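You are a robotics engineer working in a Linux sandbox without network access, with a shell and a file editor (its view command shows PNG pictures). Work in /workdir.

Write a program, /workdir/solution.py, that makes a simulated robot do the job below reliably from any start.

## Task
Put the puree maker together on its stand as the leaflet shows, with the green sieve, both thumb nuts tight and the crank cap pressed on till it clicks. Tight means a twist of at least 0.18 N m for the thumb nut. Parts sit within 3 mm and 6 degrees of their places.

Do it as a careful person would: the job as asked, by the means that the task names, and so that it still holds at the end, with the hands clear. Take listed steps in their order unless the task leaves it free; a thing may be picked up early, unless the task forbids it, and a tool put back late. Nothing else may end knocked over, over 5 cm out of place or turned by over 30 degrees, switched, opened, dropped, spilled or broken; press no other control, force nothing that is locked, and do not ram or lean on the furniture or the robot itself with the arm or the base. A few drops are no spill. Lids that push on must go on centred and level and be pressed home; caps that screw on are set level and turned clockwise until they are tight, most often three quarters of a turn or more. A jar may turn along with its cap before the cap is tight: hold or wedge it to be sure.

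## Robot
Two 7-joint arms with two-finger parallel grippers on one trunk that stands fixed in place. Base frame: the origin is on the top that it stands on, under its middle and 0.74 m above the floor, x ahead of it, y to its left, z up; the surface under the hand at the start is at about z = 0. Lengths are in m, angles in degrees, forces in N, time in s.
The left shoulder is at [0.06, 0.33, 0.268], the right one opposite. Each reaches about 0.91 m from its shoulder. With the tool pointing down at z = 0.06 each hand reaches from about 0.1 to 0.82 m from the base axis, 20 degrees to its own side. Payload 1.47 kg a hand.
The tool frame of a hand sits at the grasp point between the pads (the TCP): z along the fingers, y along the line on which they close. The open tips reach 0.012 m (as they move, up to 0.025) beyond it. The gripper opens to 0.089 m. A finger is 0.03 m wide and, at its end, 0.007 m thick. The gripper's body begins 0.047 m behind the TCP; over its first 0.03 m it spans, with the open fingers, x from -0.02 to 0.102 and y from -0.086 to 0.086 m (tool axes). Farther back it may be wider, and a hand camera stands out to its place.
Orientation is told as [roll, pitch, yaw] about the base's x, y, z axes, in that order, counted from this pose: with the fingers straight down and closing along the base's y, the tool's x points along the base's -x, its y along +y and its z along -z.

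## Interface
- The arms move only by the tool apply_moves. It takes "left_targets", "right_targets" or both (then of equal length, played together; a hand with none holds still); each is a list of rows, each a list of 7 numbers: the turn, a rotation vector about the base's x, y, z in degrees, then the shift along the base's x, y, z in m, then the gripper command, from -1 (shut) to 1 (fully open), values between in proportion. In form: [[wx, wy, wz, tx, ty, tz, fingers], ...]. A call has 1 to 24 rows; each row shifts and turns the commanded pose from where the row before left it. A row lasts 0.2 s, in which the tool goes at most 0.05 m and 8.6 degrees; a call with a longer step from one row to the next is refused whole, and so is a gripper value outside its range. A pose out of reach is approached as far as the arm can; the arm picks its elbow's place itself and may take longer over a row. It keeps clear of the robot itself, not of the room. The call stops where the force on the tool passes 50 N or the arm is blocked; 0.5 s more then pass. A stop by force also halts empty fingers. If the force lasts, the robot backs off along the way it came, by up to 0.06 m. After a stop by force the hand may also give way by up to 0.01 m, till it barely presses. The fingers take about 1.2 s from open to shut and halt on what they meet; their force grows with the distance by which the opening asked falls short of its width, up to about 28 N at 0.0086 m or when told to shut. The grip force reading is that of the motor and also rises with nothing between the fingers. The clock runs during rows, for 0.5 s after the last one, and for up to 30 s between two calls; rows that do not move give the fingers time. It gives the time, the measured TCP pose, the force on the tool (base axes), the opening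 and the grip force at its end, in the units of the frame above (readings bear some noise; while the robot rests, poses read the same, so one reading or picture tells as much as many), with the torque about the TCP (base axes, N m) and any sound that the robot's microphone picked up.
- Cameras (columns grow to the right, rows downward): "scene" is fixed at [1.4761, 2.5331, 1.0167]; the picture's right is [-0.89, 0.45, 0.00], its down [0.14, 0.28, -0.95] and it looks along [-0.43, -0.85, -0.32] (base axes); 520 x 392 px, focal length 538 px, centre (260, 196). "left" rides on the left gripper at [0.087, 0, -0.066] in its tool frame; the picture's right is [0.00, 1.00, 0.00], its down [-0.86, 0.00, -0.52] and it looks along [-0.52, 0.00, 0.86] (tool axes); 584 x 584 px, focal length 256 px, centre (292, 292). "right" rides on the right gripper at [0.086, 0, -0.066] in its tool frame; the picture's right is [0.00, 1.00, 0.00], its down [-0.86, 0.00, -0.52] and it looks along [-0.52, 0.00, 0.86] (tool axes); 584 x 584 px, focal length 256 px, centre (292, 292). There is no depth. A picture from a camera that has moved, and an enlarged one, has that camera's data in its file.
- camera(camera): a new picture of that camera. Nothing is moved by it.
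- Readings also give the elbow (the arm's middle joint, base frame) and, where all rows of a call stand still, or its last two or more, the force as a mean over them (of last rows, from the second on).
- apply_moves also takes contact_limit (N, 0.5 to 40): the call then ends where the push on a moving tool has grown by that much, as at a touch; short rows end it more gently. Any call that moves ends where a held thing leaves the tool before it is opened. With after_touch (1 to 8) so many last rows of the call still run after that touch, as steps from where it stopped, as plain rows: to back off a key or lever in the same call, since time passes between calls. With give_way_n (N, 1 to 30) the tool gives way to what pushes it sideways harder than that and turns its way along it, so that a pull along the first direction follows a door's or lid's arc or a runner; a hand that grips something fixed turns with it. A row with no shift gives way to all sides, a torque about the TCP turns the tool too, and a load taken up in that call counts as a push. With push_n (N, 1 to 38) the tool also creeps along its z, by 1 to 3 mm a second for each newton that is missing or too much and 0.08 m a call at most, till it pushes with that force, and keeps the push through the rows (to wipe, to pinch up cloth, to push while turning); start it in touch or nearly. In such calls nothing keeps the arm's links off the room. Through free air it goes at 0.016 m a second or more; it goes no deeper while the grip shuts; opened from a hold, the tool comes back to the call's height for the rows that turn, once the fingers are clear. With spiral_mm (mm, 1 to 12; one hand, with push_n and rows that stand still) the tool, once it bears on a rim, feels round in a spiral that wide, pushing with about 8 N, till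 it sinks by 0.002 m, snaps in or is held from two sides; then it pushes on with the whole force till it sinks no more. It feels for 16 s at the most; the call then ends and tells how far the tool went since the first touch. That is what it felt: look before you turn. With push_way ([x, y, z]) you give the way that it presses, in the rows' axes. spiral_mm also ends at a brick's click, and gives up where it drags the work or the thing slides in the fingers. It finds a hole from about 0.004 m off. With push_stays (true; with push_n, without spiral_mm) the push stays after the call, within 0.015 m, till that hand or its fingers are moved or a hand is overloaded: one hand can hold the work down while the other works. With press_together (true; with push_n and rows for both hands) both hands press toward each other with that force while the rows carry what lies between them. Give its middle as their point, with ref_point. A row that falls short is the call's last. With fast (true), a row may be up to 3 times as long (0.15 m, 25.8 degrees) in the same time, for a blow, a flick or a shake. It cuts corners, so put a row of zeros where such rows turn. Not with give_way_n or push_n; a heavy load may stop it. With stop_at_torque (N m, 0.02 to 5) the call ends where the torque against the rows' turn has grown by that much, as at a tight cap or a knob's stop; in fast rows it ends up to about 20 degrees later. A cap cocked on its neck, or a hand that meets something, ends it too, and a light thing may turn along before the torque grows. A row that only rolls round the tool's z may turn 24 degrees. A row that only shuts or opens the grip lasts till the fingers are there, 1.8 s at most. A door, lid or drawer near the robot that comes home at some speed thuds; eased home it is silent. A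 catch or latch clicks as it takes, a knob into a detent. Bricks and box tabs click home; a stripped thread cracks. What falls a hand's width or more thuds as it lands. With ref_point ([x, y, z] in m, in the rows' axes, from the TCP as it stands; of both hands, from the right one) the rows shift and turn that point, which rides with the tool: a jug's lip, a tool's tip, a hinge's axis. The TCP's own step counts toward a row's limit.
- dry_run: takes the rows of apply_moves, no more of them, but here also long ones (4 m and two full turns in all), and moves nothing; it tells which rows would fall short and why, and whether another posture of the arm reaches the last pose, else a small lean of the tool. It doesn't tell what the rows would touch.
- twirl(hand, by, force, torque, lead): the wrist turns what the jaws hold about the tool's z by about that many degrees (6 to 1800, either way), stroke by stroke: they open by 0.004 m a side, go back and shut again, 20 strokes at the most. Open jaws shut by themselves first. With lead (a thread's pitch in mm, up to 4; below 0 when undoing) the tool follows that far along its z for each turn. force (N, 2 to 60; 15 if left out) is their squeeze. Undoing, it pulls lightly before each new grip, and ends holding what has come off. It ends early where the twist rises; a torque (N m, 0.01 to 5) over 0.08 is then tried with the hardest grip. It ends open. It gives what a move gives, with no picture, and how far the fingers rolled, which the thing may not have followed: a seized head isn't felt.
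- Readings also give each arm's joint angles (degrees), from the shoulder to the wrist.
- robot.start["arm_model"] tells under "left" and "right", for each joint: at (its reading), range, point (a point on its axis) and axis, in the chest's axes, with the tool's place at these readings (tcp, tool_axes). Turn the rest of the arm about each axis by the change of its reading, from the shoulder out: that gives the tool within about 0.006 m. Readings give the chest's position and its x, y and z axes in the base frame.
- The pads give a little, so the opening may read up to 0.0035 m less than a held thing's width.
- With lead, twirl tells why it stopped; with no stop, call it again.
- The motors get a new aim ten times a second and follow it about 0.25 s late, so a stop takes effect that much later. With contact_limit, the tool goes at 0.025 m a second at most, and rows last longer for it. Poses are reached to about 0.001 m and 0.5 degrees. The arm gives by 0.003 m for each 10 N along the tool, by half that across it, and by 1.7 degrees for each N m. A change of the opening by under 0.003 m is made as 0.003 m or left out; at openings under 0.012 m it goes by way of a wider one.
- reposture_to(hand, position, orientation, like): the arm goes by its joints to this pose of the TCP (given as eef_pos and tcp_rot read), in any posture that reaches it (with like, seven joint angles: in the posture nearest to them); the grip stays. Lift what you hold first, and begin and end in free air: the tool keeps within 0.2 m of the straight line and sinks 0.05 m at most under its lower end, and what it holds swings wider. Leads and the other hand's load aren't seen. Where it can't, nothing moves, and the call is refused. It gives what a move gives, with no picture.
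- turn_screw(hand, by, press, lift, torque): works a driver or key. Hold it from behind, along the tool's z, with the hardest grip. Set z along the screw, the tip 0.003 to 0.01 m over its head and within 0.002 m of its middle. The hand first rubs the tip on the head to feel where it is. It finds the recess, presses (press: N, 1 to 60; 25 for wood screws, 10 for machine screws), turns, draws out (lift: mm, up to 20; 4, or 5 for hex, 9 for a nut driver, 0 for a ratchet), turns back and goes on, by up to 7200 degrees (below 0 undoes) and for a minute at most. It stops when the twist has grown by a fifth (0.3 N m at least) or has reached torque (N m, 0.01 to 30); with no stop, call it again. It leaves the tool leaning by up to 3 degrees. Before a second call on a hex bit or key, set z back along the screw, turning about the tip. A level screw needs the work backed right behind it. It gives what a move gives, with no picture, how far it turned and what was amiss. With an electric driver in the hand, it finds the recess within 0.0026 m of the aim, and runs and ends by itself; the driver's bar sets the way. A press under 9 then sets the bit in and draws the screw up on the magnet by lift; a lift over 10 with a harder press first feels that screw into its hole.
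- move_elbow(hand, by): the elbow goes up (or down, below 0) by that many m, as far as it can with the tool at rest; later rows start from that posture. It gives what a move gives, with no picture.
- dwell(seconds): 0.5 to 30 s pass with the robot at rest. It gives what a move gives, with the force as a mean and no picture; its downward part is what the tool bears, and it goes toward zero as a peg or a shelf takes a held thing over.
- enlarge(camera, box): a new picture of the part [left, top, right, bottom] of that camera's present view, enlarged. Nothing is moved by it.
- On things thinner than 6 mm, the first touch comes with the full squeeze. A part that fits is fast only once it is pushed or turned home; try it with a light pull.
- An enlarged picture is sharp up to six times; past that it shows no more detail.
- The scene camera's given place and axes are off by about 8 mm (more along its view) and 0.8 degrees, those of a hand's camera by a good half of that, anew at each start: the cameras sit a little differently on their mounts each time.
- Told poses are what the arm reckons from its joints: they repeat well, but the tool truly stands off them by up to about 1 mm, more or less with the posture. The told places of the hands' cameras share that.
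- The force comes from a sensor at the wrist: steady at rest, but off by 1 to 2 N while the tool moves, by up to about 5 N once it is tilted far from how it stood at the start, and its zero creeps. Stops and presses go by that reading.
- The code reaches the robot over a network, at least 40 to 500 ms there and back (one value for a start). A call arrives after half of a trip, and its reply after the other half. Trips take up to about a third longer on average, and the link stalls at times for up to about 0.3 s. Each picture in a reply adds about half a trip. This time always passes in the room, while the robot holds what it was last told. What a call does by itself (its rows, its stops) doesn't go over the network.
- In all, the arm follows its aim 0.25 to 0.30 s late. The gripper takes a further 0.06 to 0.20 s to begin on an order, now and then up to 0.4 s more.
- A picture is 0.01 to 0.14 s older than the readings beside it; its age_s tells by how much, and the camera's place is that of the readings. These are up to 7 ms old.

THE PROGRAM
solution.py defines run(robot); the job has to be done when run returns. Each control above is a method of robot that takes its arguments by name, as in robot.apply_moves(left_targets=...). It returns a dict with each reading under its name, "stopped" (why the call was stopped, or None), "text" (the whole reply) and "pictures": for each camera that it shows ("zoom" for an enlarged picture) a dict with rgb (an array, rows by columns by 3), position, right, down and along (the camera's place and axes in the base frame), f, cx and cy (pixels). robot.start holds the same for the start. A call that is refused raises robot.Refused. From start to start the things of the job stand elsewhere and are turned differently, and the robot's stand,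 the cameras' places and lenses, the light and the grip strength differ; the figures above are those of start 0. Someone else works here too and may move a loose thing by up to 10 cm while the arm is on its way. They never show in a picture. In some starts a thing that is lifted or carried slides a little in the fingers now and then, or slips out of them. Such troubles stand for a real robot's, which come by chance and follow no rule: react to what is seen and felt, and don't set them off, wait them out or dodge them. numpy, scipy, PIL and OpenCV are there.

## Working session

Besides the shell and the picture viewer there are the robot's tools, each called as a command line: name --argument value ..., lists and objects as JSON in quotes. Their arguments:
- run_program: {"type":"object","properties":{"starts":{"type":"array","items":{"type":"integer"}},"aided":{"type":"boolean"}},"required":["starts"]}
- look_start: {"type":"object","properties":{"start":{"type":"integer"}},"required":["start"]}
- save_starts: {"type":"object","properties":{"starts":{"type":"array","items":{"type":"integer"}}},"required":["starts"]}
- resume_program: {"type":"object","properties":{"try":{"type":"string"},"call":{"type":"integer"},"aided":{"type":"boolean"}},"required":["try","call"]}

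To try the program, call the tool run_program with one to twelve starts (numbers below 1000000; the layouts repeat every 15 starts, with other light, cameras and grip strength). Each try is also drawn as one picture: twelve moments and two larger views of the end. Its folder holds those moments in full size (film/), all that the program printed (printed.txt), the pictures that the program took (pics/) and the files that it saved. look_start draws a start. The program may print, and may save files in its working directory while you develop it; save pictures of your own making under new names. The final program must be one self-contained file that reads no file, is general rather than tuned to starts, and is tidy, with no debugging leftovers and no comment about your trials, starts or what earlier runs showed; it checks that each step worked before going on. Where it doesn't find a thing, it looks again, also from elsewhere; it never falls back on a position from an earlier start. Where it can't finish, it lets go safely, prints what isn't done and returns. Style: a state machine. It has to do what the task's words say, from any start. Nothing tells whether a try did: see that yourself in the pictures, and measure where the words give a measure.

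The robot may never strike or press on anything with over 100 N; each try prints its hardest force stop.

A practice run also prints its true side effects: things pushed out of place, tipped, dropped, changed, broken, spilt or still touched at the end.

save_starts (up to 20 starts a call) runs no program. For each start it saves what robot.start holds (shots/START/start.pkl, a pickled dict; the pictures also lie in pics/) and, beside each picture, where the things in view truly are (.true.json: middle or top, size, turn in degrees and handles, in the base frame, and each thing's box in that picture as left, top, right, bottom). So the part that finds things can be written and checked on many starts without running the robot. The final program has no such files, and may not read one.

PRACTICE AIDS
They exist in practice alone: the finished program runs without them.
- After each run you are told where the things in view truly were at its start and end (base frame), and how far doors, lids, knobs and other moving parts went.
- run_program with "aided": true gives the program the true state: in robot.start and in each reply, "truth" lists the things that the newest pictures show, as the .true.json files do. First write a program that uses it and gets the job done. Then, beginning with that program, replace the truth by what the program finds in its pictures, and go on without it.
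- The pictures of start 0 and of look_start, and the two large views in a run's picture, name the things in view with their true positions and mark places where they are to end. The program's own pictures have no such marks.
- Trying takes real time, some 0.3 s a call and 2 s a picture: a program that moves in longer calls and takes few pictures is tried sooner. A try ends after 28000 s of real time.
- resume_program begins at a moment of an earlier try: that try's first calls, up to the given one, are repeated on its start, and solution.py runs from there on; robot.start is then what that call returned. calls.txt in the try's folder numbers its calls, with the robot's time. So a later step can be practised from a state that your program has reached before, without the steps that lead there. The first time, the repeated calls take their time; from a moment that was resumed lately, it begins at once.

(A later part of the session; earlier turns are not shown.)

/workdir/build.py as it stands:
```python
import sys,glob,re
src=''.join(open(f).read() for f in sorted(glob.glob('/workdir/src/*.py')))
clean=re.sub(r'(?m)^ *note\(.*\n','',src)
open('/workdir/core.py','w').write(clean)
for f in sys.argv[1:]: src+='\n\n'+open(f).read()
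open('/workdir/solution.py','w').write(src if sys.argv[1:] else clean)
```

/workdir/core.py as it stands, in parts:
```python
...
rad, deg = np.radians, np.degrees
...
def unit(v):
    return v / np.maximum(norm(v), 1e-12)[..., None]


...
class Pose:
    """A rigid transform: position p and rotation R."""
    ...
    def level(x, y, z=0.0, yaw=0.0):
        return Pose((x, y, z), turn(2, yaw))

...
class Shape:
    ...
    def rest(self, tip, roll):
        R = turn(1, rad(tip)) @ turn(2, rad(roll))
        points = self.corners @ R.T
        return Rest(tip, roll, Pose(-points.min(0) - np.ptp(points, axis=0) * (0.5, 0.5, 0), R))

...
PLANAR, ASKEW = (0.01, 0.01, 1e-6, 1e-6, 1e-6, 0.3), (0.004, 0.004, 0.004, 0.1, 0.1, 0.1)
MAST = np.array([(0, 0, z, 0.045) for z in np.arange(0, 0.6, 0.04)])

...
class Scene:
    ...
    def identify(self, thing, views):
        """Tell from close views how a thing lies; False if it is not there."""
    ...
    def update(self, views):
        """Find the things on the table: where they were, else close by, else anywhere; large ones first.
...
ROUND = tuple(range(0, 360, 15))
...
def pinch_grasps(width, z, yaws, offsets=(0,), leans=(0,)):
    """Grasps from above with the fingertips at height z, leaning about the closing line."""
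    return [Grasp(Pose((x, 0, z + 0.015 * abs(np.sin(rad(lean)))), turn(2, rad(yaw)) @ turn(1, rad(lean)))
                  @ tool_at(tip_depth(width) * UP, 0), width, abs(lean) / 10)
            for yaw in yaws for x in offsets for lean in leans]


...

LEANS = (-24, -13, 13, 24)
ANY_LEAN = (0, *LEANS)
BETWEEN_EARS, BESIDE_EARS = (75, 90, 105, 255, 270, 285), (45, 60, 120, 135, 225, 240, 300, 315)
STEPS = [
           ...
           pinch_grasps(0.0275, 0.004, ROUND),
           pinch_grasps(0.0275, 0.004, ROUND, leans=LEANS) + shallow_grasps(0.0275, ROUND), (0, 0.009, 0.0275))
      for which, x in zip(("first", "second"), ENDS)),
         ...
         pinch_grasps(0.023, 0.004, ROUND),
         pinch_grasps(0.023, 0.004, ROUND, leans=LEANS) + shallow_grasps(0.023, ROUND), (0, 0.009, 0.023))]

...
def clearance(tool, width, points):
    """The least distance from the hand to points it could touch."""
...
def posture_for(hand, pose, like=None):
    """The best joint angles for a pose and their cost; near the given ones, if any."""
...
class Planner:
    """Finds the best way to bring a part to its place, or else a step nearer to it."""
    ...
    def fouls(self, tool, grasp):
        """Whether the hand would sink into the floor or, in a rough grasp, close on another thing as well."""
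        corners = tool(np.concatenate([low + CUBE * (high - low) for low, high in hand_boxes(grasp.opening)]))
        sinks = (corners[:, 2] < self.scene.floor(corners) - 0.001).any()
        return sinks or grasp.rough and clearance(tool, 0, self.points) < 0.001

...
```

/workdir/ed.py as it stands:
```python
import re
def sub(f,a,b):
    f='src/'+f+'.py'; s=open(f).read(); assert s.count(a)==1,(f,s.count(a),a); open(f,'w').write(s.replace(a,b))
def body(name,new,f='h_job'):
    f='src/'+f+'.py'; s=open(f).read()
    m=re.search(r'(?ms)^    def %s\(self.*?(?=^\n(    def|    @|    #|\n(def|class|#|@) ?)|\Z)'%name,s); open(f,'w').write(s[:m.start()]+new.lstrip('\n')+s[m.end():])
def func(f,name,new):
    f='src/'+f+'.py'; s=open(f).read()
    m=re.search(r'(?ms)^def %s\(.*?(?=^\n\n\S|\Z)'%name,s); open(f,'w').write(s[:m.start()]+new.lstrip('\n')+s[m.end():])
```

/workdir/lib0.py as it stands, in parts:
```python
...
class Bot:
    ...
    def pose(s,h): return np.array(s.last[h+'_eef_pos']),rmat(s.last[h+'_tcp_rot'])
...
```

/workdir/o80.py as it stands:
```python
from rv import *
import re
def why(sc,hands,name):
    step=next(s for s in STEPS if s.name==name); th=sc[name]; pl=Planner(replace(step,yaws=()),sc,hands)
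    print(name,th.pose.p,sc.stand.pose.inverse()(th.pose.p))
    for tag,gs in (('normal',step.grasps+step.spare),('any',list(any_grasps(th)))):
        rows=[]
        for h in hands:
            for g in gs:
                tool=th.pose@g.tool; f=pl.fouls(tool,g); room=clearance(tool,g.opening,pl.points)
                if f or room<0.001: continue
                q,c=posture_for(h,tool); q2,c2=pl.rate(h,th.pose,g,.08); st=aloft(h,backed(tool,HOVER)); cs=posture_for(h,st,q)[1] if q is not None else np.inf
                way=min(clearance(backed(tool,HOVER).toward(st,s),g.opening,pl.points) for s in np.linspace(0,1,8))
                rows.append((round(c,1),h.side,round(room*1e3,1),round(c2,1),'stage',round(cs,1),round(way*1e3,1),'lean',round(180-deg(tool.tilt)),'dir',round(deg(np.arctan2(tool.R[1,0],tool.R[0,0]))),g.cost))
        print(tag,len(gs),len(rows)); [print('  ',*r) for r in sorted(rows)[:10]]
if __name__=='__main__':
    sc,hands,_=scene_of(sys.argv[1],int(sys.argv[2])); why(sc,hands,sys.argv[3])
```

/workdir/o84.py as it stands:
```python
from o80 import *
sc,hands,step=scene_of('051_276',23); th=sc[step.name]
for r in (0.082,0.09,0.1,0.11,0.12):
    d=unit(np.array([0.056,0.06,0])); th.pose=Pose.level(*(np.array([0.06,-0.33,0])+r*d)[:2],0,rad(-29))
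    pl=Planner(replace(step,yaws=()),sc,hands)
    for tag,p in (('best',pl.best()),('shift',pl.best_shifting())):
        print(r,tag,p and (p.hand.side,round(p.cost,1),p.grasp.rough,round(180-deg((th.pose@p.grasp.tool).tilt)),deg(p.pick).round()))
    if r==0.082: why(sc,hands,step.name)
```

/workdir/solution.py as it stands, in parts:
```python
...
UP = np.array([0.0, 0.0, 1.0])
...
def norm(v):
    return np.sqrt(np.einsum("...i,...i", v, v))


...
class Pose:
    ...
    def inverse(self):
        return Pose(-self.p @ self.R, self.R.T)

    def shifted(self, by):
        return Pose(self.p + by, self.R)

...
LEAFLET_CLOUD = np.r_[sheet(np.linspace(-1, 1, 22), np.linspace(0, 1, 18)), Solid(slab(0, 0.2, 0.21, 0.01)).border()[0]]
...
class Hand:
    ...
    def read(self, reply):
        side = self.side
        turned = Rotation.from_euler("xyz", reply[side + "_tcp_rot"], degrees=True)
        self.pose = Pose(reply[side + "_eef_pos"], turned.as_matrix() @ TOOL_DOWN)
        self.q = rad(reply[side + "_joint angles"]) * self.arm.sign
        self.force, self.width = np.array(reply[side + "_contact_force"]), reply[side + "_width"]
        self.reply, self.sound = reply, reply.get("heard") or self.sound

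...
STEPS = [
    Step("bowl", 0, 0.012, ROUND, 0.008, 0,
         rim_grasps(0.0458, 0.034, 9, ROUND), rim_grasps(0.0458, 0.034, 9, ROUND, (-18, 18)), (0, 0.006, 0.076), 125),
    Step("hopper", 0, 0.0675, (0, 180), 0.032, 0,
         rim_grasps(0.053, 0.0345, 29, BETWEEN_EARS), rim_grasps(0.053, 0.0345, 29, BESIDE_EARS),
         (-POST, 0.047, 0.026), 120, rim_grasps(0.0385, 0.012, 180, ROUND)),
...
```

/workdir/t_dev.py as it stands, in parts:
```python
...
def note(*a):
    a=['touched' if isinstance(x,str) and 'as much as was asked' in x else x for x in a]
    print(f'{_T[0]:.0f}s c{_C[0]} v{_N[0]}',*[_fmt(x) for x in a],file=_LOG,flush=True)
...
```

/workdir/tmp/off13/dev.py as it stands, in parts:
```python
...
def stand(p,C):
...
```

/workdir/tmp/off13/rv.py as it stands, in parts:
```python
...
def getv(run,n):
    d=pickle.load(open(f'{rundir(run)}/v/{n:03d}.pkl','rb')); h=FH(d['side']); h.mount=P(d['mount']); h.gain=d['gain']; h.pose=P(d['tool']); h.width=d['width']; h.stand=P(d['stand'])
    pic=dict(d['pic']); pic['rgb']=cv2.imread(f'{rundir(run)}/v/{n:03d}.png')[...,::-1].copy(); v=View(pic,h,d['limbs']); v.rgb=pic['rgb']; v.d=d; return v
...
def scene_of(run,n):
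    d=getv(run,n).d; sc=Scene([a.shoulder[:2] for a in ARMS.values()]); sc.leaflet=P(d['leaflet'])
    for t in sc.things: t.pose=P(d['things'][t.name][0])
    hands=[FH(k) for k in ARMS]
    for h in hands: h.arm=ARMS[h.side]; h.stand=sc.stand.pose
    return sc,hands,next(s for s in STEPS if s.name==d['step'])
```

View /workdir/tmp/a.png

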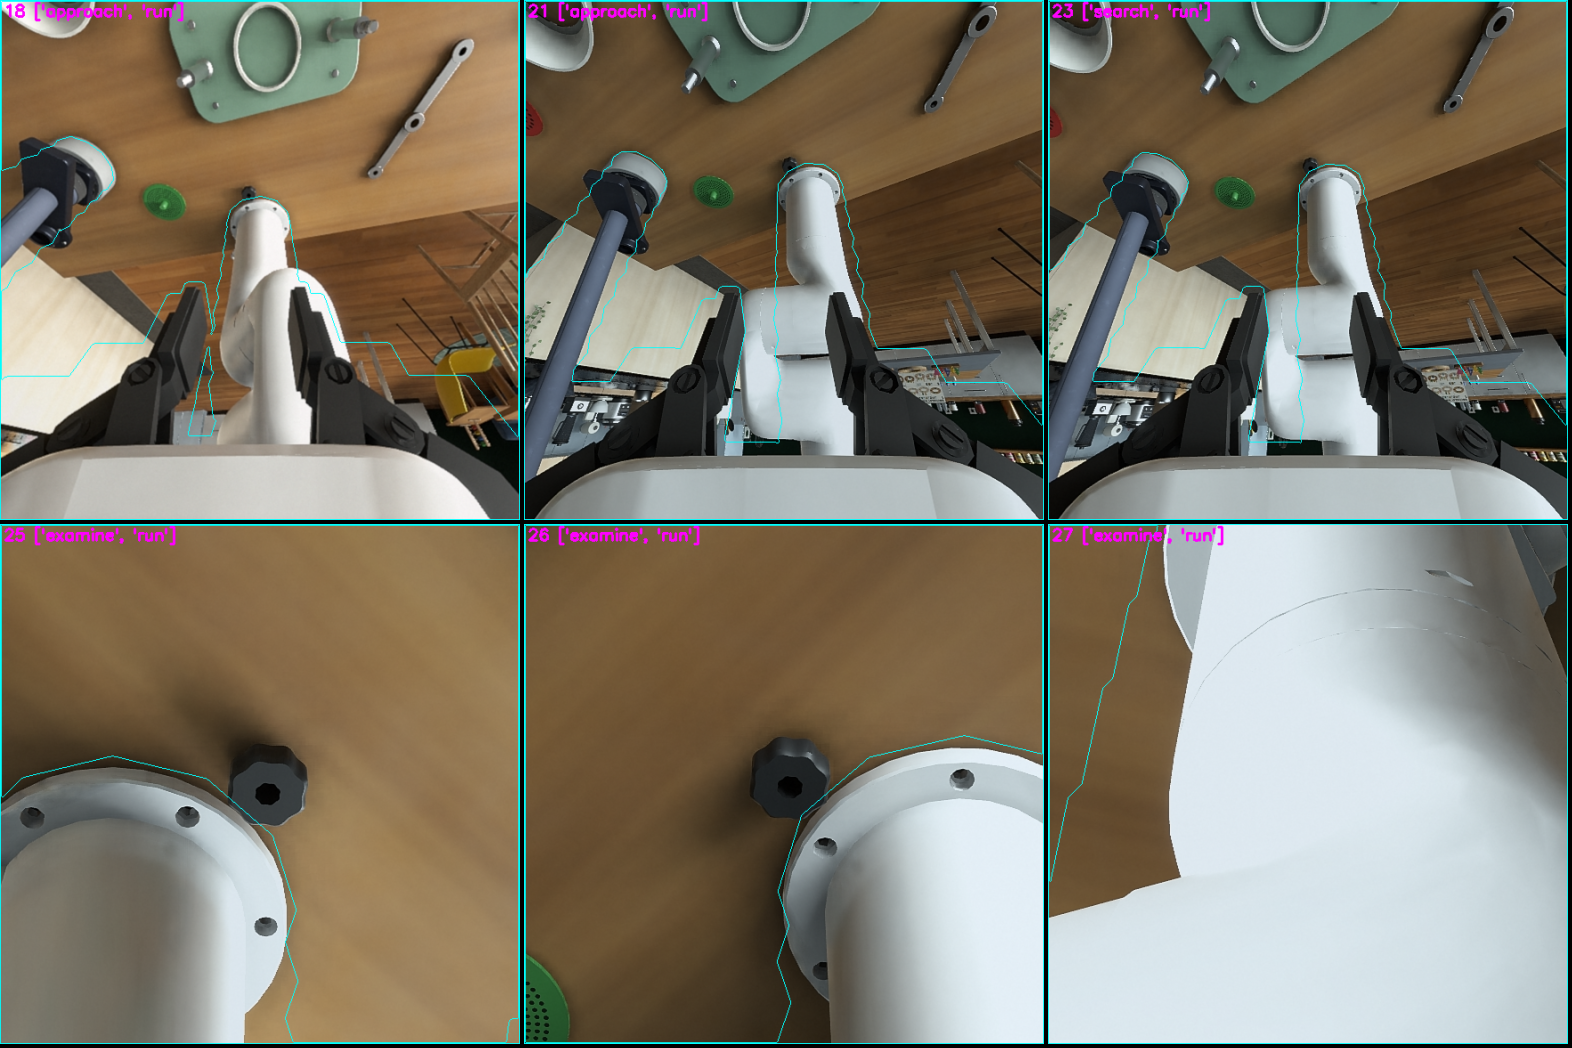

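```bash
cd /workdir && export OMP_NUM_THREADS=1 && cat > tmp/e2.py <<'E'
from ed import *
sub('d_view','MAST = np.array([(0, 0, z, 0.045) for z in np.arange(0, 0.6, 0.04)])','MAST = np.array([(0, 0, z, 0.052 if z < 0.05 else 0.045) for z in np.arange(0, 0.6, 0.04)])')
sub('g_plan','''LEANS = (-24, -13, 13, 24)
ANY_LEAN = (0, *LEANS)
''','''LEANS = (-24, -13, 13, 24)
ANY_LEAN, STEEP_LEANS = (0, *LEANS), (-45, -35, *LEANS)
''')
sub('g_plan','pinch_grasps(0.0275, 0.004, ROUND, leans=LEANS)','pinch_grasps(0.0275, 0.004, ROUND, leans=STEEP_LEANS)')
sub('g_plan','pinch_grasps(0.023, 0.004, ROUND, leans=LEANS)','pinch_grasps(0.023, 0.004, ROUND, leans=STEEP_LEANS)')
E
PYTHONPATH=. python3 tmp/e2.py; python3 build.py; cat t_foot.py; python3 o84.py; cat > o86.py <<'E'
from rv import *
sc,hands,step=scene_of('051_276',23); th=sc[step.name]; print(step.name, th.pose and th.pose.p)
th.pose=Pose.level(.116,-.27,0,0); th.rest=None
print(sc.identify(th,[getv('051_276',n) for n in (25,26,27)]), th.pose.p, th.rest.tip)
for n in (18,21,23):
    sc,hands,step=scene_of('051_276',n); th=sc[step.name]; b=th.pose and th.pose.p; mv=sc.update([getv('051_276',n)]); print(n,b,[m.name for m in mv],th.pose and th.pose.p)
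E
python3 o86.py
```

```text
def run(robot):
    job=_JOB[0]=Job(_Proxy(robot))
    for h in job.hands: h.move(h.pose.at_height(0.42))
    for h in job.hands: job.park(h); h.set_opening(0.045)
    for h in job.hands:
      for way in (47,0):
        for lean in (0,-13,-24,-35,-45,24):
          for flip in (0,180):
            g=pinch_grasps(0.0275,0.004,[way+flip],leans=[lean])[0]
            at=lambda r:Pose(np.array([0.06,-0.33,0])+r*turn(2,rad(way))[:,0])@g.tool
            tool=at(0.085); out=turn(2,rad(way))[:,0]
            if -tool.R[:,2]@out<-0.01: continue
            q,c=posture_for(h,tool)
            if q is None or c>25: note(h.side,way,lean,flip,'cost',c); continue
            st,c2=posture_for(h,aloft(h,backed(tool,HOVER)),q)
            if st is None or not job.travel(h,st): note(h.side,way,lean,flip,'no stage',c,c2); continue
            res=[]
            for r in (0.078,0.083,0.09,0.1,0.115):
                res.append(int(h.can_follow(backed(at(r),HOVER),at(r))))
            cam=tool.R[:,0]@out
            note('RES',h.side,way,lean,flip,'cam out' if cam>0 else 'cam in','cost',c,res,[round(1000*clearance(at(r),0.045,job.scene.columns),1) for r in (0.078,0.083,0.09,0.1,0.115)])
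    job.park(h)
0.082 best None
0.082 shift None
second thumb nut [ 0.116  -0.2701  0.    ] [-0.0738 -0.1889  0.    ]
normal 192 2
   3.4 right 2.5 inf stage 2.0 12.1 lean 24 dir 46 2.4
   3.7 left 2.5 inf stage 0.1 12.1 lean 24 dir 46 2.4
any 1462 4
   0.2 left 1.3 inf stage 0.2 36.6 lean 30 dir 30 7.663461538461539
   1.7 right 1.3 inf stage 1.9 36.6 lean 30 dir 30 7.663461538461539
   10.6 left 2.7 inf stage 0.0 21.9 lean 15 dir 45 6.64423076923077
   inf right 2.7 inf stage inf 21.9 lean 15 dir 45 6.64423076923077
0.09 best ('right', np.float64(15.4), False, 35, array([ 46., -14.,  10., 172.,  -1.,  57.,  -5.]))
0.09 shift ('right', np.float64(12.5), True, 30, array([ 28., -20.,  12., 175.,  10.,  55.,   0.]))
0.1 best ('right', np.float64(11.4), False, 24, array([110., -71., -80., 174., -62.,  90.,  40.]))
0.1 shift ('right', np.float64(8.7), True, 30, array([ 41., -19.,  -3., 174.,   4.,  54.,   5.]))
0.11 best ('right', np.float64(8.7), False, 35, array([ 68., -11.,  -6., 169., -10.,  57.,  -5.]))
0.11 shift ('right', np.float64(7.1), True, 30, array([ 67., -18.,  -8., 174., -12.,  54.,  -5.]))
0.12 best ('left', np.float64(7.8), False, 24, array([-45.,  38., -32., 111.,  -8.,  31., -95.]))
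0.12 shift ('right', np.float64(7.2), True, 30, array([ 72., -17.,  -5., 173., -16.,  53., -10.]))
second thumb nut None
True [ 0.1146 -0.269   0.    ] 0
18 [ 0.1957 -0.2345 -0.    ] ['second thumb nut'] [ 0.1171 -0.2712 -0.    ]
21 [ 0.1957 -0.2345 -0.    ] ['second thumb nut'] [ 0.1139 -0.2685 -0.    ]
23 None ['second thumb nut'] [ 0.114  -0.2681 -0.    ]
```

```bash
cd /workdir && export OMP_NUM_THREADS=1 && grep RES runs/052*/log.txt | cut -c1-150 | head -30; cat > o87.py <<'E'
from o80 import *
sc,hands,step=scene_of('051_276',23); th=sc[step.name]
d=unit(np.array([0.056,0.06,0])); th.pose=Pose.level(*(np.array([0.06,-0.33,0])+.082*d)[:2],0,rad(-29))
pl=Planner(replace(step,yaws=()),sc,hands)
for lean in (-45,-35,-24,24,35,45):
    gs=pinch_grasps(0.0275,0.004,ROUND,leans=[lean]); r=[(round(1000*clearance(th.pose@g.tool,g.opening,pl.points),1),round(1000*clearance(th.pose@g.tool,g.opening,sc.columns),1),bool(pl.fouls(th.pose@g.tool,g)),round(posture_for(hands[0],th.pose@g.tool)[1],1),round(posture_for(hands[1],th.pose@g.tool)[1],1)) for g in gs]
    print(lean,[tuple(map(float,x)) for x in sorted(r,key=lambda x:-x[1])[:3]])
E
python3 o87.py
```

```text
84s c86 v0 RES left 47 -35 180 cam out cost 0.21 (0, 1, 1, 1, 1) (1.2, 4.4, 9.7, 19.3, 33.8)
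86s c92 v0 RES left 47 -45 180 cam out cost 0.29 (0, 1, 1, 1, 1) (4.7, 7.7, 12.8, 21.9, 36.1)
237s c272 v0 RES right 47 -24 180 cam out cost 3.2 (0, 0, 1, 1, 1) (0.00, 3.1, 8.3, 17.7, 32.2)
241s c278 v0 RES right 47 -35 180 cam out cost 0.56 (0, 1, 1, 1, 1) (1.2, 4.4, 9.7, 19.3, 33.8)
242s c284 v0 RES right 47 -45 180 cam out cost 0.0000 (0, 1, 1, 1, 1) (4.7, 7.7, 12.8, 21.9, 36.1)
246s c290 v0 RES right 47 24 0 cam in cost 3.2 (0, 0, 0, 0, 0) (0.00, 0.00, 0.00, 0.00, 0.00)
250s c296 v0 RES right 0 -24 180 cam out cost 3.2 (0, 0, 1, 1, 1) (0.00, 3.9, 9.1, 17.7, 32.2)
252s c302 v0 RES right 0 -35 180 cam out cost 0.56 (0, 0, 1, 1, 1) (1.8, 5.3, 10.3, 19.3, 33.8)
254s c308 v0 RES right 0 -45 180 cam out cost 0.0000 (0, 0, 1, 1, 1) (5.5, 8.7, 13.1, 21.8, 36.1)
258s c314 v0 RES right 0 24 0 cam in cost 3.2 (0, 0, 0, 0, 0) (0.00, 0.00, 0.00, 0.00, 0.00)
-45 [(0.0, 7.0, 1.0, 0.3, 0.0), (0.0, 3.1, 1.0, 0.3, 0.1), (0.0, 2.5, 1.0, 0.3, 0.2)]
-35 [(0.0, 4.1, 0.0, 0.2, 0.7), (0.9, 0.9, 0.0, 0.2, 0.8), (0.0, 0.0, 0.0, 23.1, inf)]
-24 [(2.5, 2.5, 0.0, 3.7, 3.4), (0.9, 0.9, 0.0, 4.4, 3.4), (0.0, 0.0, 0.0, 30.6, inf)]
24 [(0.0, 0.0, 0.0, 12.8, inf), (0.0, 0.0, 0.0, 10.6, 11.7), (0.0, 0.0, 0.0, 10.1, 5.5)]
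35 [(0.0, 0.0, 0.0, 3.3, 3.4), (0.0, 0.0, 0.0, 0.1, 2.4), (0.0, 0.0, 0.0, 0.1, 1.7)]
45 [(0.0, 0.0, 0.0, inf, 1.3), (0.0, 0.0, 0.0, 0.1, 1.0), (0.0, 0.0, 0.0, 0.2, 1.0)]
```

```bash
cd /workdir && cat t_shallow.py; echo ------; cat t_tight.py; echo -----; cat t_dev.py; cat lg.sh
```

```text
# set bar, nuts and cap aside by shallow grasps only, twice each, then stop
_cal=Job.calibrate
def calibrate(j):
    nxt=_cal(j)
    if nxt==j.choose:
        j.todo=[replace(s,yaws=(),spare=[g for g in s.spare if g.cost==3]) for s in STEPS[4:] if s.name!='crank']*2
    return nxt
def settings_aside(pl,grasps):
    for h in pl.hands: yield from pl.plans(h,pl.step.spare,[(s,0) for s in pl.scene.free_spots(pl.thing,3)])
Job.calibrate=calibrate; Planner.settings_aside=settings_aside
------
# first lay nuts, cap and crank in tight spots by the plate, then do the whole job afresh
_cal=Job.calibrate; _next=Job.next_step; _free=Scene.free_spots; _aside=Planner.settings_aside
_ph={'on':None,'goal':{}}
def _spots(j,step,rng):
    sc=j.scene; th=sc[step.name]; keep=th.pose; st=sc.stand.pose; out=[]
    others=np.concatenate([t.cloud for t in sc.things if t.pose and t is not th and t is not sc.stand]+[sc.columns,sc.leaflet(LEAFLET_CLOUD)])[:,:2]
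    for _ in range(400):
        if len(out)>=14: break
        x,y=rng.uniform(-.135,.135),rng.choice([-1,1])*rng.uniform(.03,.09)
        p=st@Pose.level(x,y,0,rng.uniform(0,6.28)); c=p(th.shape.cloud)
        g=norm(np.maximum(0,abs(st.inverse()(c)[:,:2])-(.09,.04))).min()-.025
        if not .002<g<.009 or cKDTree(others).query(c[:,:2])[0].min()<.025: continue
        th.pose=p; plan=Planner(replace(step,yaws=()),sc,j.hands).best(); th.pose=keep
        pl=Planner(replace(step,yaws=()),sc,j.hands)
        goals=[(p.shifted(.011*UP)@Pose.level(0,0,0,a),0) for a in (rad(np.arange(0,360,45)) if th.shape is not CRANK else [0])]
        put=pl.first_of(q for h in j.hands for q in pl.plans(h,step.grasps+step.spare,goals))
        if put and put.cost<16: out.append((plan.cost if plan else 100,p,goals))
    return max(out,key=lambda o:o[0]) if out else None
def calibrate(j):
    nxt=_cal(j)
    if nxt==j.choose and _ph['on'] is None:
        _ph['on']=True; rng=np.random.default_rng(int(abs(j.hands[0].mount.p[0])*1e7)); todo=[]; keep={}
        for step in (STEPS[5],STEPS[6],STEPS[8]):
            th=j.scene[step.name]
            if th.pose and (o:=_spots(j,step,rng)):
                note('TIGHT',step.name,o[0],j.scene.stand.pose.inverse()(o[1].p)*1e3); _ph['goal'][step.name]=o[2]; todo.append(replace(step,yaws=())); keep[th]=th.pose; th.pose=o[1]
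        for th,p in keep.items(): th.pose=p
        j.todo=todo+[None]
    return nxt
def next_step(j):
    if _ph['on'] and j.todo[1] is None:
        _ph['on']=False; j.park(j.hand); j.todo=list(STEPS); j.scene=Scene(j.scene.feet); j.tries=0; j.plan=None; j.set_aside=[]
        for h in j.hands: h.shunned.clear()
        note('AFRESH'); return afresh
    return _next(j)
def afresh():
    j=_JOB[0]; j.views=[]
    for hand in j.hands:
        hand.set_opening(.089); hand.mount=Pose()
        j.views+=[hand.look() for way in (60,5,-50) if j.travel(hand,rad([way*SIDES[hand.side],-55,0,133,0,71,0]))]
    j.scene.find_stand(j.views); return j.calibrate
def settings_aside(pl,grasps):
    if _ph['on'] and pl.step.name in _ph['goal'] and _JOB[0].todo[-1] is None:
        return (q for h in pl.hands for q in pl.plans(h,grasps,_ph['goal'][pl.step.name]))
    return _aside(pl,grasps)
Job.calibrate=calibrate; Job.next_step=next_step; Planner.settings_aside=settings_aside
-----
import pickle as _pk, os as _os
_LOG=open('log.txt','w'); _N=[0]; _JOB=[None]; _T=[0]
def _fmt(a):
    if isinstance(a,np.ndarray): return '['+' '.join(_fmt(x) for x in a.ravel().tolist())+']'
    if isinstance(a,(float,np.floating)): return f'{a:.4f}' if 0<abs(a)<0.1 and abs(a*1e4-round(a*1e4))<1e-6 else f'{a:.1f}' if abs(a)>1 else f'{a:.2f}'
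    if isinstance(a,(list,tuple)): return '('+', '.join(_fmt(x) for x in a)+')'
    return str(a)
def note(*a):
    a=['touched' if isinstance(x,str) and 'as much as was asked' in x else x for x in a]
    print(f'{_T[0]:.0f}s c{_C[0]} v{_N[0]}',*[_fmt(x) for x in a],file=_LOG,flush=True)
_C=[0]
class _Proxy:
    def __init__(s,r): s._r=r; s.start=r.start; s.Refused=r.Refused; s.truth=None
    def __getattr__(s,n):
        f=getattr(s._r,n)
        def g(**k):
            _C[0]+=1
            try: r=f(**k)
            except s.Refused as e: note('REFUSED',n,str(e)[:200]); raise
            if 't' in r: _T[0]=r['t']
            if 'truth' in r: s.truth=r['truth']
            if r.get('pictures'): s.pic=next(iter(r['pictures'].values()))
            extra={k:v for k,v in r.items() if not k.startswith(('left_','right_','chest','stopped')) and 'joints allow' not in k and 'stops so far' not in k and 'hardest press' not in k and 'times; it' not in k and k not in('t','text','stopped','pictures','truth','taken')}
            if n not in('dry_run',) and (extra or (r.get('stopped') and 'as much as was asked' not in r['stopped'])): note('   *',n,(r.get('stopped') or '')[:140],str(extra)[:260])
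            if n=='dry_run' and 'short' in r['text']: note('   * dry',r['text'][:160])
            return r
        return g
_look=Hand.look
def _look2(self,points=None,margin=0.008):
    v=_look(self,points,margin); _N[0]+=1; j=_JOB[0]
    _os.makedirs('v',exist_ok=True); pic=dict(self.robot.pic); cv2.imwrite(f'v/{_N[0]:03d}.png',pic.pop('rgb')[...,::-1])
    P=lambda p:None if p is None else (p.p,p.R)
    import sys; fn=[sys._getframe(i).f_code.co_name for i in(1,2)]
    _pk.dump(dict(pic=pic,side=self.side,tool=P(self.pose),width=self.width,limbs=v.limbs,mount=P(self.mount),gain=self.gain,stand=P(self.stand),truth=self.robot.truth,fn=fn,
        step=j.todo[0].name if j.todo else None,held=P(j.held),things={t.name:(P(t.pose),0) for t in j.scene.things},leaflet=P(j.scene.leaflet),goal=P(j.plan.goal) if j.plan else None),open(f'v/{_N[0]:03d}.pkl','wb'))
    return v
Hand.look=_look2
def run(robot):
    _JOB[0]=Job(_Proxy(robot))
    _JOB[0].run(); note('end')
#!/bin/bash
# lg.sh run [from-pattern]
f=runs/${1/_/_start}/log.txt
sed -n "/${2:-cal right}/,\$p" $f | sed 's/stopped in row [0-9]* (\w* hand)://; s/; the commanded pose is now the measured one//; s/(1 is at the shoulder)//; s/it sank and bears again, or is held from two sides/sank/; s/ tool went since the first touch//' | awk '/\* dry/{n++; if(n>2) next} !/\* dry/{n=0} {print}' | cut -c1-${3:-210}
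```

```bash
cd /workdir && export OMP_NUM_THREADS=1 && cat > tmp/e3.py <<'E'
from ed import *
sub('g_plan','(0, *LEANS), (-45, -35, *LEANS)','(0, *LEANS), (-35, *LEANS)')
s=open('t_tight.py').read()
s=s.replace("# first lay nuts, cap and crank in tight spots by the plate","# first lay nuts and cap close by an arm's foot or the mast")
s=s.replace("[sc.columns,sc.leaflet(LEAFLET_CLOUD)]","[sc.leaflet(LEAFLET_CLOUD),sc.stand.cloud]")
s=s.replace("if len(out)>=14: break","if len(out)>=3: break")
s=s.replace("""        x,y=rng.uniform(-.135,.135),rng.choice([-1,1])*rng.uniform(.03,.09)
        p=st@Pose.level(x,y,0,rng.uniform(0,6.28)); c=p(th.shape.cloud)
        g=norm(np.maximum(0,abs(st.inverse()(c)[:,:2])-(.09,.04))).min()-.025
        if not .002<g<.009 or cKDTree""","""        k=rng.integers(3); foot=[*sc.feet,np.zeros(2)][k]; a=rng.uniform(-1.3,1.3); r=rng.uniform(.087,.11) if k<2 else rng.uniform(.06,.085)
        p=Pose.level(*(foot+r*np.array([np.cos(a),np.sin(a)])),0,rng.uniform(0,6.28)); c=p(th.shape.cloud)
        if cKDTree""")
s=s.replace("p.shifted(.011*UP)@","p.shifted(.003*UP)@").replace("put.cost<16","put.cost<24")
s=s.replace("note('TIGHT',step.name,o[0],j.scene.stand.pose.inverse()(o[1].p)*1e3)","note('TIGHT',step.name,o[0],o[1].p*1e3,min(norm(o[1].p[:2]-f) for f in [*j.scene.feet,np.zeros(2)])*1e3)")
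s=s.replace("for step in (STEPS[5],STEPS[6],STEPS[8]):","for step in (STEPS[5],STEPS[8]):")
open('t_near.py','w').write(s)
E
PYTHONPATH=. python3 tmp/e3.py; python3 build.py t_dev.py t_near.py; grep -n "rng.integers" -A3 solution.py
```

```text
2062:        k=rng.integers(3); foot=[*sc.feet,np.zeros(2)][k]; a=rng.uniform(-1.3,1.3); r=rng.uniform(.087,.11) if k<2 else rng.uniform(.06,.085)
2063-        p=Pose.level(*(foot+r*np.array([np.cos(a),np.sin(a)])),0,rng.uniform(0,6.28)); c=p(th.shape.cloud)
2064-        if cKDTree(others).query(c[:,:2])[0].min()<.025: continue
2065-        th.pose=p; plan=Planner(replace(step,yaws=()),sc,j.hands).best(); th.pose=keep
```

run_program --starts '[292,293,294,295,296,297,298,299]'

```text
start 292: the program ran to its end; ended at 1136 s after 513 calls; force stops 0; side effects: none; picture: runs/053_start292/film.png
truly, at the start (base frame, m): puree bowl middle [0.018, -0.194, 0.026], turned -23.0 degrees; puree hopper middle [0.24, -0.024, 0.025], turned 57.0 degrees; fine sieve middle [0.105, 0.05, 0.009], turned 44.0 degrees; puree paddle middle [0.225, -0.414, 0.044], turned -24.0 degrees; bridge bar middle [0.59, -0.508, 0.008], turned -60.0 degrees; puree crank middle [0.302, -0.472, 0.02], turned -129.0 degrees; thumb nut middle [0.243, -0.267, 0.009], turned 132.0 degrees; thumb nut middle [0.373, -0.348, 0.009], turned -179.0 degrees; crank cap middle [0.426, -0.229, 0.01], turned 89.0 degrees; leaflet middle [0.609, -0.03, 0.133], turned -42.0 degrees
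truly, at the end (base frame, m): puree bowl middle [0.301, -0.188, 0.038], turned -98.0 degrees; puree hopper middle [0.3, -0.188, 0.093], turned 135.0 degrees; fine sieve middle [0.3, -0.187, 0.08], turned 58.0 degrees; puree paddle middle [0.302, -0.186, 0.118], turned 75.0 degrees; bridge bar middle [0.3, -0.187, 0.126], turned -45.0 degrees; puree crank middle [0.293, -0.212, 0.156], turned -105.0 degrees; thumb nut middle [0.24, -0.127, 0.134], turned 130.0 degrees; thumb nut middle [0.361, -0.248, 0.134], turned 170.0 degrees; crank cap middle [0.3, -0.187, 0.16], turned 113.0 degrees
The puree maker is assembled.

start 293: the simulator could not run this start; take another

start 294: the program ran to its end; ended at 1092 s after 495 calls; force stops 0; side effects: none; picture: runs/053_start294/film.png
truly, at the start (base frame, m): puree bowl middle [0.272, 0.357, 0.026], turned -111.0 degrees; puree hopper middle [0.52, 0.219, 0.025], turned -134.0 degrees; fine sieve middle [0.43, 0.538, 0.009], turned 97.0 degrees; puree paddle middle [0.206, -0.066, 0.044], turned -91.0 degrees; bridge bar middle [0.342, -0.073, 0.008], turned 58.0 degrees; puree crank middle [0.177, 0.228, 0.02], turned 57.0 degrees; thumb nut middle [0.15, 0.129, 0.009], turned -106.0 degrees; thumb nut middle [0.371, 0.105, 0.009], turned 117.0 degrees; crank cap middle [0.116, -0.202, 0.01], turned 38.0 degrees; leaflet middle [0.595, -0.032, 0.133], turned -134.0 degrees; coarse sieve middle [0.661, 0.421, 0.009], turned -135.0 degrees
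truly, at the end (base frame, m): puree bowl middle [0.308, 0.193, 0.038], turned -155.0 degrees; puree hopper middle [0.308, 0.195, 0.093], turned -135.0 degrees; fine sieve middle [0.308, 0.194, 0.08], turned 39.0 degrees; puree paddle middle [0.309, 0.192, 0.118], turned -14.0 degrees; bridge bar middle [0.308, 0.194, 0.126], turned 45.0 degrees; puree crank middle [0.282, 0.2, 0.156], turned 166.0 degrees; thumb nut middle [0.247, 0.134, 0.134], turned -153.0 degrees; thumb nut middle [0.368, 0.255, 0.134], turned 179.0 degrees; crank cap middle [0.308, 0.194, 0.16], turned -98.0 degrees
The puree maker is assembled.

start 295: the program ran to its end; ended at 938 s after 391 calls; force stops 0; side effects: none; picture: runs/053_start295/film.png
truly, at the start (base frame, m): puree bowl middle [0.281, 0.401, 0.026], turned 26.0 degrees; puree hopper middle [0.517, 0.293, 0.025], turned -24.0 degrees; fine sieve middle [0.603, 0.534, 0.009], turned 86.0 degrees; puree paddle middle [0.177, 0.114, 0.045], turned -31.0 degrees; bridge bar middle [0.167, -0.182, 0.008], turned -13.0 degrees; puree crank middle [0.384, 0.035, 0.02], turned 77.0 degrees; thumb nut middle [0.347, 0.101, 0.009], turned 102.0 degrees; crank cap middle [0.232, -0.035, 0.01], turned 179.0 degrees; leaflet middle [0.607, -0.016, 0.133], turned -130.0 degrees
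truly, at the end (base frame, m): puree bowl middle [0.308, 0.195, 0.038], turned -19.0 degrees; puree hopper middle [0.307, 0.194, 0.093], turned 45.0 degrees; fine sieve middle [0.308, 0.193, 0.08], turned 41.0 degrees; puree paddle middle [0.309, 0.192, 0.118], turned -15.0 degrees; bridge bar middle [0.308, 0.194, 0.126], turned 45.0 degrees; puree crank middle [0.282, 0.201, 0.156], turned 165.0 degrees; thumb nut middle [0.368, 0.255, 0.134], turned -117.0 degrees; thumb nut middle [0.247, 0.134, 0.134], turned 41.0 degrees; crank cap middle [0.308, 0.194, 0.16], turned -153.0 degrees
The puree maker is assembled.

start 296: the program ran to its end; ended at 1034 s after 497 calls; force stops 0; side effects: none; picture: runs/053_start296/film.png
truly, at the start (base frame, m): puree bowl middle [0.434, 0.118, 0.026], turned -146.0 degrees; puree hopper middle [0.545, 0.264, 0.025], turned -131.0 degrees; fine sieve middle [0.345, 0.397, 0.009], turned 51.0 degrees; puree paddle middle [0.331, 0.02, 0.044], turned 34.0 degrees; bridge bar middle [0.024, 0.139, 0.008], turned -22.0 degrees; puree crank middle [0.138, 0.062, 0.02], turned -151.0 degrees; thumb nut middle [0.199, -0.157, 0.009], turned 94.0 degrees; thumb nut middle [0.189, 0.287, 0.009], turned -158.0 degrees; crank cap middle [0.115, -0.083, 0.01], turned -94.0 degrees; leaflet middle [0.609, 0.007, 0.133], turned -127.0 degrees; coarse sieve middle [0.661, 0.421, 0.009], turned -135.0 degrees
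truly, at the end (base frame, m): puree bowl middle [0.308, 0.194, 0.038], turned -132.0 degrees; puree hopper middle [0.308, 0.195, 0.093], turned 45.0 degrees; fine sieve middle [0.308, 0.195, 0.08], turned 6.0 degrees; puree paddle middle [0.309, 0.193, 0.118], turned -13.0 degrees; bridge bar middle [0.308, 0.195, 0.126], turned 45.0 degrees; puree crank middle [0.283, 0.201, 0.157], turned 167.0 degrees; thumb nut middle [0.247, 0.134, 0.134], turned 93.0 degrees; thumb nut middle [0.368, 0.255, 0.134], turned 123.0 degrees; crank cap middle [0.309, 0.195, 0.16], turned -78.0 degrees
The puree maker is assembled.

start 297: the program ran to its end; ended at 1239 s after 574 calls; force stops 0; side effects: none; picture: runs/053_start297/film.png
truly, at the start (base frame, m): puree bowl middle [0.171, -0.224, 0.026], turned -139.0 degrees; puree hopper middle [0.277, -0.023, 0.025], turned 75.0 degrees; fine sieve middle [0.091, -0.11, 0.009], turned -56.0 degrees; puree paddle middle [0.488, -0.23, 0.044], turned 4.0 degrees; bridge bar middle [0.382, -0.445, 0.008], turned 128.0 degrees; puree crank middle [0.597, -0.309, 0.02], turned 166.0 degrees; thumb nut middle [0.415, -0.159, 0.009], turned -42.0 degrees; thumb nut middle [0.311, -0.312, 0.009], turned 122.0 degrees; crank cap middle [0.697, -0.269, 0.01], turned 32.0 degrees; leaflet middle [0.569, 0.013, 0.133], turned -44.0 degrees
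truly, at the end (base frame, m): puree bowl middle [0.3, -0.189, 0.038], turned -109.0 degrees; puree hopper middle [0.301, -0.188, 0.093], turned 135.0 degrees; fine sieve middle [0.301, -0.188, 0.08], turned -54.0 degrees; puree paddle middle [0.304, -0.188, 0.118], turned 75.0 degrees; bridge bar middle [0.301, -0.188, 0.126], turned 135.0 degrees; puree crank middle [0.295, -0.214, 0.156], turned -105.0 degrees; thumb nut middle [0.24, -0.127, 0.134], turned -94.0 degrees; thumb nut middle [0.361, -0.248, 0.134], turned 127.0 degrees; crank cap middle [0.302, -0.188, 0.16], turned 63.0 degrees
The puree maker is assembled.

start 298: the program ran to its end; ended at 1260 s after 583 calls; force stops 0; side effects: none; picture: runs/053_start298/film.png
truly, at the start (base frame, m): puree bowl middle [0.093, 0.167, 0.026], turned 174.0 degrees; puree hopper middle [0.353, 0.301, 0.025], turned -87.0 degrees; fine sieve middle [0.213, 0.404, 0.009], turned 91.0 degrees; puree paddle middle [0.312, -0.139, 0.044], turned 149.0 degrees; bridge bar middle [0.179, -0.118, 0.008], turned 80.0 degrees; puree crank middle [0.396, 0.124, 0.02], turned -33.0 degrees; thumb nut middle [0.077, -0.087, 0.009], turned -70.0 degrees; thumb nut middle [0.46, -0.139, 0.009], turned -78.0 degrees; crank cap middle [0.394, -0.303, 0.01], turned 91.0 degrees; leaflet middle [0.572, 0.185, 0.133], turned -89.0 degrees; coarse sieve middle [0.32, 0.515, 0.009], turned -90.0 degrees
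truly, at the end (base frame, m): puree bowl middle [0.23, 0.104, 0.038], turned -172.0 degrees; puree hopper middle [0.231, 0.105, 0.093], turned -90.0 degrees; fine sieve middle [0.23, 0.105, 0.08], turned 75.0 degrees; puree paddle middle [0.229, 0.107, 0.118], turned 152.0 degrees; bridge bar middle [0.23, 0.105, 0.126], turned 90.0 degrees; puree crank middle [0.207, 0.09, 0.156], turned -149.0 degrees; thumb nut middle [0.23, 0.02, 0.134], turned -48.0 degrees; thumb nut middle [0.23, 0.19, 0.134], turned -68.0 degrees; crank cap middle [0.23, 0.105, 0.16], turned 168.0 degrees
The crank cap slipped out of the fingers.
The puree maker is assembled.

start 299: the program ran to its end; ended at 1185 s after 507 calls; force stops 0; side effects: none; picture: runs/053_start299/film.png
truly, at the start (base frame, m): puree bowl middle [0.375, 0.413, 0.026], turned -156.0 degrees; puree hopper middle [0.551, 0.262, 0.025], turned -132.0 degrees; fine sieve middle [0.46, 0.523, 0.009], turned -10.0 degrees; puree paddle middle [0.181, -0.155, 0.044], turned -133.0 degrees; bridge bar middle [0.117, -0.024, 0.008], turned 43.0 degrees; puree crank middle [0.325, 0.041, 0.02], turned -63.0 degrees; thumb nut middle [0.264, 0.306, 0.009], turned 9.0 degrees; thumb nut middle [0.397, 0.134, 0.009], turned 10.0 degrees; crank cap middle [0.157, 0.164, 0.01], turned -20.0 degrees; leaflet middle [0.555, -0.033, 0.133], turned -129.0 degrees; coarse sieve middle [0.661, 0.421, 0.009], turned -135.0 degrees
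truly, at the end (base frame, m): puree bowl middle [0.308, 0.195, 0.038], turned 161.0 degrees; puree hopper middle [0.308, 0.195, 0.093], turned 45.0 degrees; fine sieve middle [0.308, 0.195, 0.08], turned -69.0 degrees; puree paddle middle [0.307, 0.196, 0.118], turned -137.0 degrees; bridge bar middle [0.308, 0.195, 0.126], turned 45.0 degrees; puree crank middle [0.283, 0.203, 0.156], turned 163.0 degrees; thumb nut middle [0.368, 0.255, 0.134], turned 21.0 degrees; thumb nut middle [0.247, 0.134, 0.134], turned 21.0 degrees; crank cap middle [0.309, 0.195, 0.16], turned -3.0 degrees
The puree maker is assembled.
```

```bash
cd /workdir; for s in 292 294 295 296 297 298 299; do echo "== $s"; grep -E "TIGHT|AFRESH|early|THUMB|CRANK CAP|shun|blocked|missed|LOST|ELBOW|ROOM|put back|search|NOT CLEAR" runs/053_start$s/log.txt | sed -E 's/\[[-0-9 ]+\] \[[-0-9 ]+\]//' | cut -c1-120; done
```

```text
== 292
67s c43 v14 missing () early (first thumb nut, crank cap)
67s c43 v14 TIGHT first thumb nut 16.1 [154.1 -363.7 0.00] 100.1
67s c43 v14 TIGHT crank cap 13.3 [25.4 57.2 0.00] 62.5
110s c51 v15 FIRST THUMB NUT right cost 12.5 aside 24  ()
143s c75 v21 CRANK CAP right cost 8.0 aside 35  ()
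143s c94 v21   shun place
162s c99 v21 CRANK CAP left cost 0.86 FALLEN 0.00 0.00 lean 0.00 0.02 [0.50 -0.20 0.00] 
192s c118 v22   search 0 [0.50 -0.20 -0.0000]
222s c129 v25 CRANK CAP right cost 0.01 FALLEN 0.00 0.00 lean 0.00 0.0230 [0.50 -0.20 0.00] 
250s c148 v26   search 0 [0.50 -0.20 0.0190]
288s c159 v29 CRANK CAP left cost 0.02 FALLEN 0.00 0.00 lean 0.00 0.02 [0.50 -0.20 0.00] 
320s c178 v30   search 0 [0.50 -0.20 0.00]
357s c189 v33 AFRESH
446s c238 v47 missing () early ()
499s c266 v54 early again ()
647s c373 v80 FIRST THUMB NUT right cost 8.9 aside 35  ()
664s c387 v83 FIRST THUMB NUT right cost 8.8 aside 35  ()
691s c410 v89 FIRST THUMB NUT right cost 0.42  0  ()
881s c437 v95 SECOND THUMB NUT right cost 0.26  0  ()
1104s c489 v107 CRANK CAP left cost 0.58  0  ()
== 294
69s c43 v14 missing () early (crank)
69s c43 v14 TIGHT crank cap 13.1 [161.3 311.0 0.00] 103.1
104s c48 v15 CRANK CAP left cost 8.6 aside 24  ()
104s c67 v15   shun place
124s c74 v16 CRANK CAP right cost 11.6 aside 24  ()
158s c98 v21 AFRESH
227s c141 v35 missing () early (crank)
328s c197 v48 early again ()
534s c325 v78 FIRST THUMB NUT right cost 6.3 aside 13  ()
573s c351 v84 FIRST THUMB NUT left cost 0.42  0  ()
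769s c384 v90 SECOND THUMB NUT right cost 1.6  0  ()
1011s c439 v102 CRANK CAP left cost 10.1 aside 35  ()
1011s c440 v102   shun pick
1016s c443 v103 CRANK CAP left cost 10.6 aside 24  ()
1056s c470 v109 CRANK CAP right cost 0.34  0  ()
== 295
69s c43 v14 missing () early (first thumb nut)
69s c43 v14 TIGHT first thumb nut 7.8 [27.6 78.0 0.00] 82.7
119s c52 v15 FIRST THUMB NUT right cost 6.0 aside 13  ()
156s c76 v20 AFRESH
221s c118 v34 missing () early ()
264s c142 v41 early again ()
444s c254 v67 FIRST THUMB NUT right cost 7.7 aside 24  ()
480s c280 v73 FIRST THUMB NUT left cost 0.37  0  (MOVED crock)
483s c283 v74 FIRST THUMB NUT left cost 0.37  0  ()
672s c313 v80 SECOND THUMB NUT right cost 3.3  0  ()
903s c366 v92 CRANK CAP left cost 0.35  0  ()
== 296
65s c43 v14 missing () early ()
65s c43 v14 TIGHT first thumb nut 8.7 [157.9 370.7 0.00] 105.9
65s c43 v14 TIGHT crank cap 7.9 [83.3 2.4 0.00] 83.3
100s c48 v15 FIRST THUMB NUT left cost 3.9 aside 35  ()
115s c62 v18 FIRST THUMB NUT left cost 3.8 aside 35  (MOVED first thumb nut)
117s c64 v19 FIRST THUMB NUT left cost 5.5 aside 24  ()
144s c88 v25 CRANK CAP left cost 3.6 aside 13  ()
174s c112 v30 AFRESH
240s c154 v44 missing () early ()
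296s c182 v51 early again ()
456s c280 v70   shun pick
484s c295 v70   shun pick
555s c347 v83 FIRST THUMB NUT left cost 8.5 aside 35  ()
580s c370 v89 FIRST THUMB NUT left cost 0.28  0  ()
762s c396 v95 SECOND THUMB NUT left cost 0.42  0  ()
980s c449 v107 CRANK CAP right cost 7.1 aside 13  ()
1003s c472 v113 CRANK CAP right cost 0.33  0  ()
== 297
69s c43 v14 missing () early (second thumb nut)
69s c43 v14 TIGHT first thumb nut 10.0 [155.3 352.6 0.00] 97.8
112s c51 v15 FIRST THUMB NUT right cost 9.6 aside 24  ()
112s c124 v15   shun place
144s c129 v15 FIRST THUMB NUT left cost 1.5 FALLEN 0.00 0.00 lean 0.00 0.03 [0.46 -0.12 0.00] 
158s c139 v16   search 0 [0.42 -0.10 0.0162]
201s c153 v19 FIRST THUMB NUT left cost 1.4 FALLEN 0.00 0.00 lean 0.00 0.03 [0.46 -0.12 0.00] 
231s c172 v20   search 0 [0.46 -0.12 0.0162]
270s c186 v23 FIRST THUMB NUT left cost 1.3 FALLEN 0.00 0.00 lean 0.00 0.03 [0.46 -0.12 0.00] 
298s c205 v24   search 0 [0.46 -0.12 0.0162]
337s c216 v27 AFRESH
428s c265 v41 missing () early (second thumb nut)
458s c273 v42 SECOND THUMB NUT right cost 8.4 aside 30  ()
515s c319 v54 early again ()
608s c367 v61   shun pick
644s c382 v61   shun pick
762s c465 v80 FIRST THUMB NUT left cost 0.31  0  ()
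991s c497 v86 SECOND THUMB NUT right cost 0.24  0  ()
1206s c549 v98 CRANK CAP right cost 0.51  0  ()
== 298
74s c42 v14 missing () early ()
74s c42 v14 TIGHT first thumb nut 11.8 [39.8 60.1 0.00] 72.1
74s c42 v14 TIGHT crank cap 8.4 [166.4 -306.5 0.00] 108.9
124s c51 v15 FIRST THUMB NUT right cost 9.1 aside 13  ()
175s c79 v21 CRANK CAP left cost 19.0 aside 13  ()
175s c98 v21   shun place
188s c101 v22 CRANK CAP left cost 24.4 aside 13  ()
188s c120 v22   shun place
217s c125 v22 CRANK CAP right cost 0.05 FALLEN 0.00 0.00 lean 0.00 0.02 [0.40 -0.30 0.00] 
247s c144 v23   search 0 [0.40 -0.30 0.0190]
276s c152 v26 CRANK CAP right cost 0.00 FALLEN 0.00 0.00 lean 0.00 0.0230 [0.40 -0.30 0.00] 
294s c164 v27   search 0 [0.40 -0.32 0.0115]
322s c177 v31 CRANK CAP left cost 10.5 aside 24  ()
322s c196 v31   shun place
336s c199 v31 AFRESH
429s c246 v45 missing () early ()
486s c275 v52 early again ()
660s c394 v82   shun pick
709s c424 v89 FIRST THUMB NUT right cost 0.36  0  ()
895s c451 v95 SECOND THUMB NUT right cost 7.5 aside 24  ()
928s c474 v101 SECOND THUMB NUT right cost 0.23  0  ()
1184s c533 v113 CRANK CAP right cost 1.1  0  ()
1199s c545 v116   LOST [0.42 -0.21 0.0590] 0.00
1203s c549 v117   search 0 [0.41 -0.27 0.0115]
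1221s c558 v121 CRANK CAP right cost 0.92  0  ()
== 299
80s c43 v14 missing () early (second thumb nut)
80s c43 v14 TIGHT first thumb nut 7.4 [63.7 33.3 0.00] 71.9
80s c43 v14 TIGHT crank cap 13.0 [85.9 415.3 0.00] 89.3
117s c48 v15 FIRST THUMB NUT left cost 7.6 aside 13  ()
156s c72 v21 CRANK CAP left cost 15.4 aside 24  ()
196s c95 v26 AFRESH
269s c136 v40 missing () early (first thumb nut, crank cap)
314s c146 v41 FIRST THUMB NUT right cost 5.0 aside 0  ()
314s c147 v41   shun pick
323s c150 v42 FIRST THUMB NUT right cost 5.0 aside 0  ()
367s c181 v48 CRANK CAP left cost 16.4 aside 35  ()
367s c200 v48   shun place
377s c202 v49 CRANK CAP left cost 13.6 aside 35  ()
445s c245 v61 early again ()
539s c300 v75   shun pick
619s c351 v89 FIRST THUMB NUT left cost 0.33  0  ()
829s c381 v95 SECOND THUMB NUT right cost 7.4 aside 24  ()
862s c404 v101 SECOND THUMB NUT right cost 0.28  0  ()
1145s c482 v119 CRANK CAP right cost 0.36  0  ()
```

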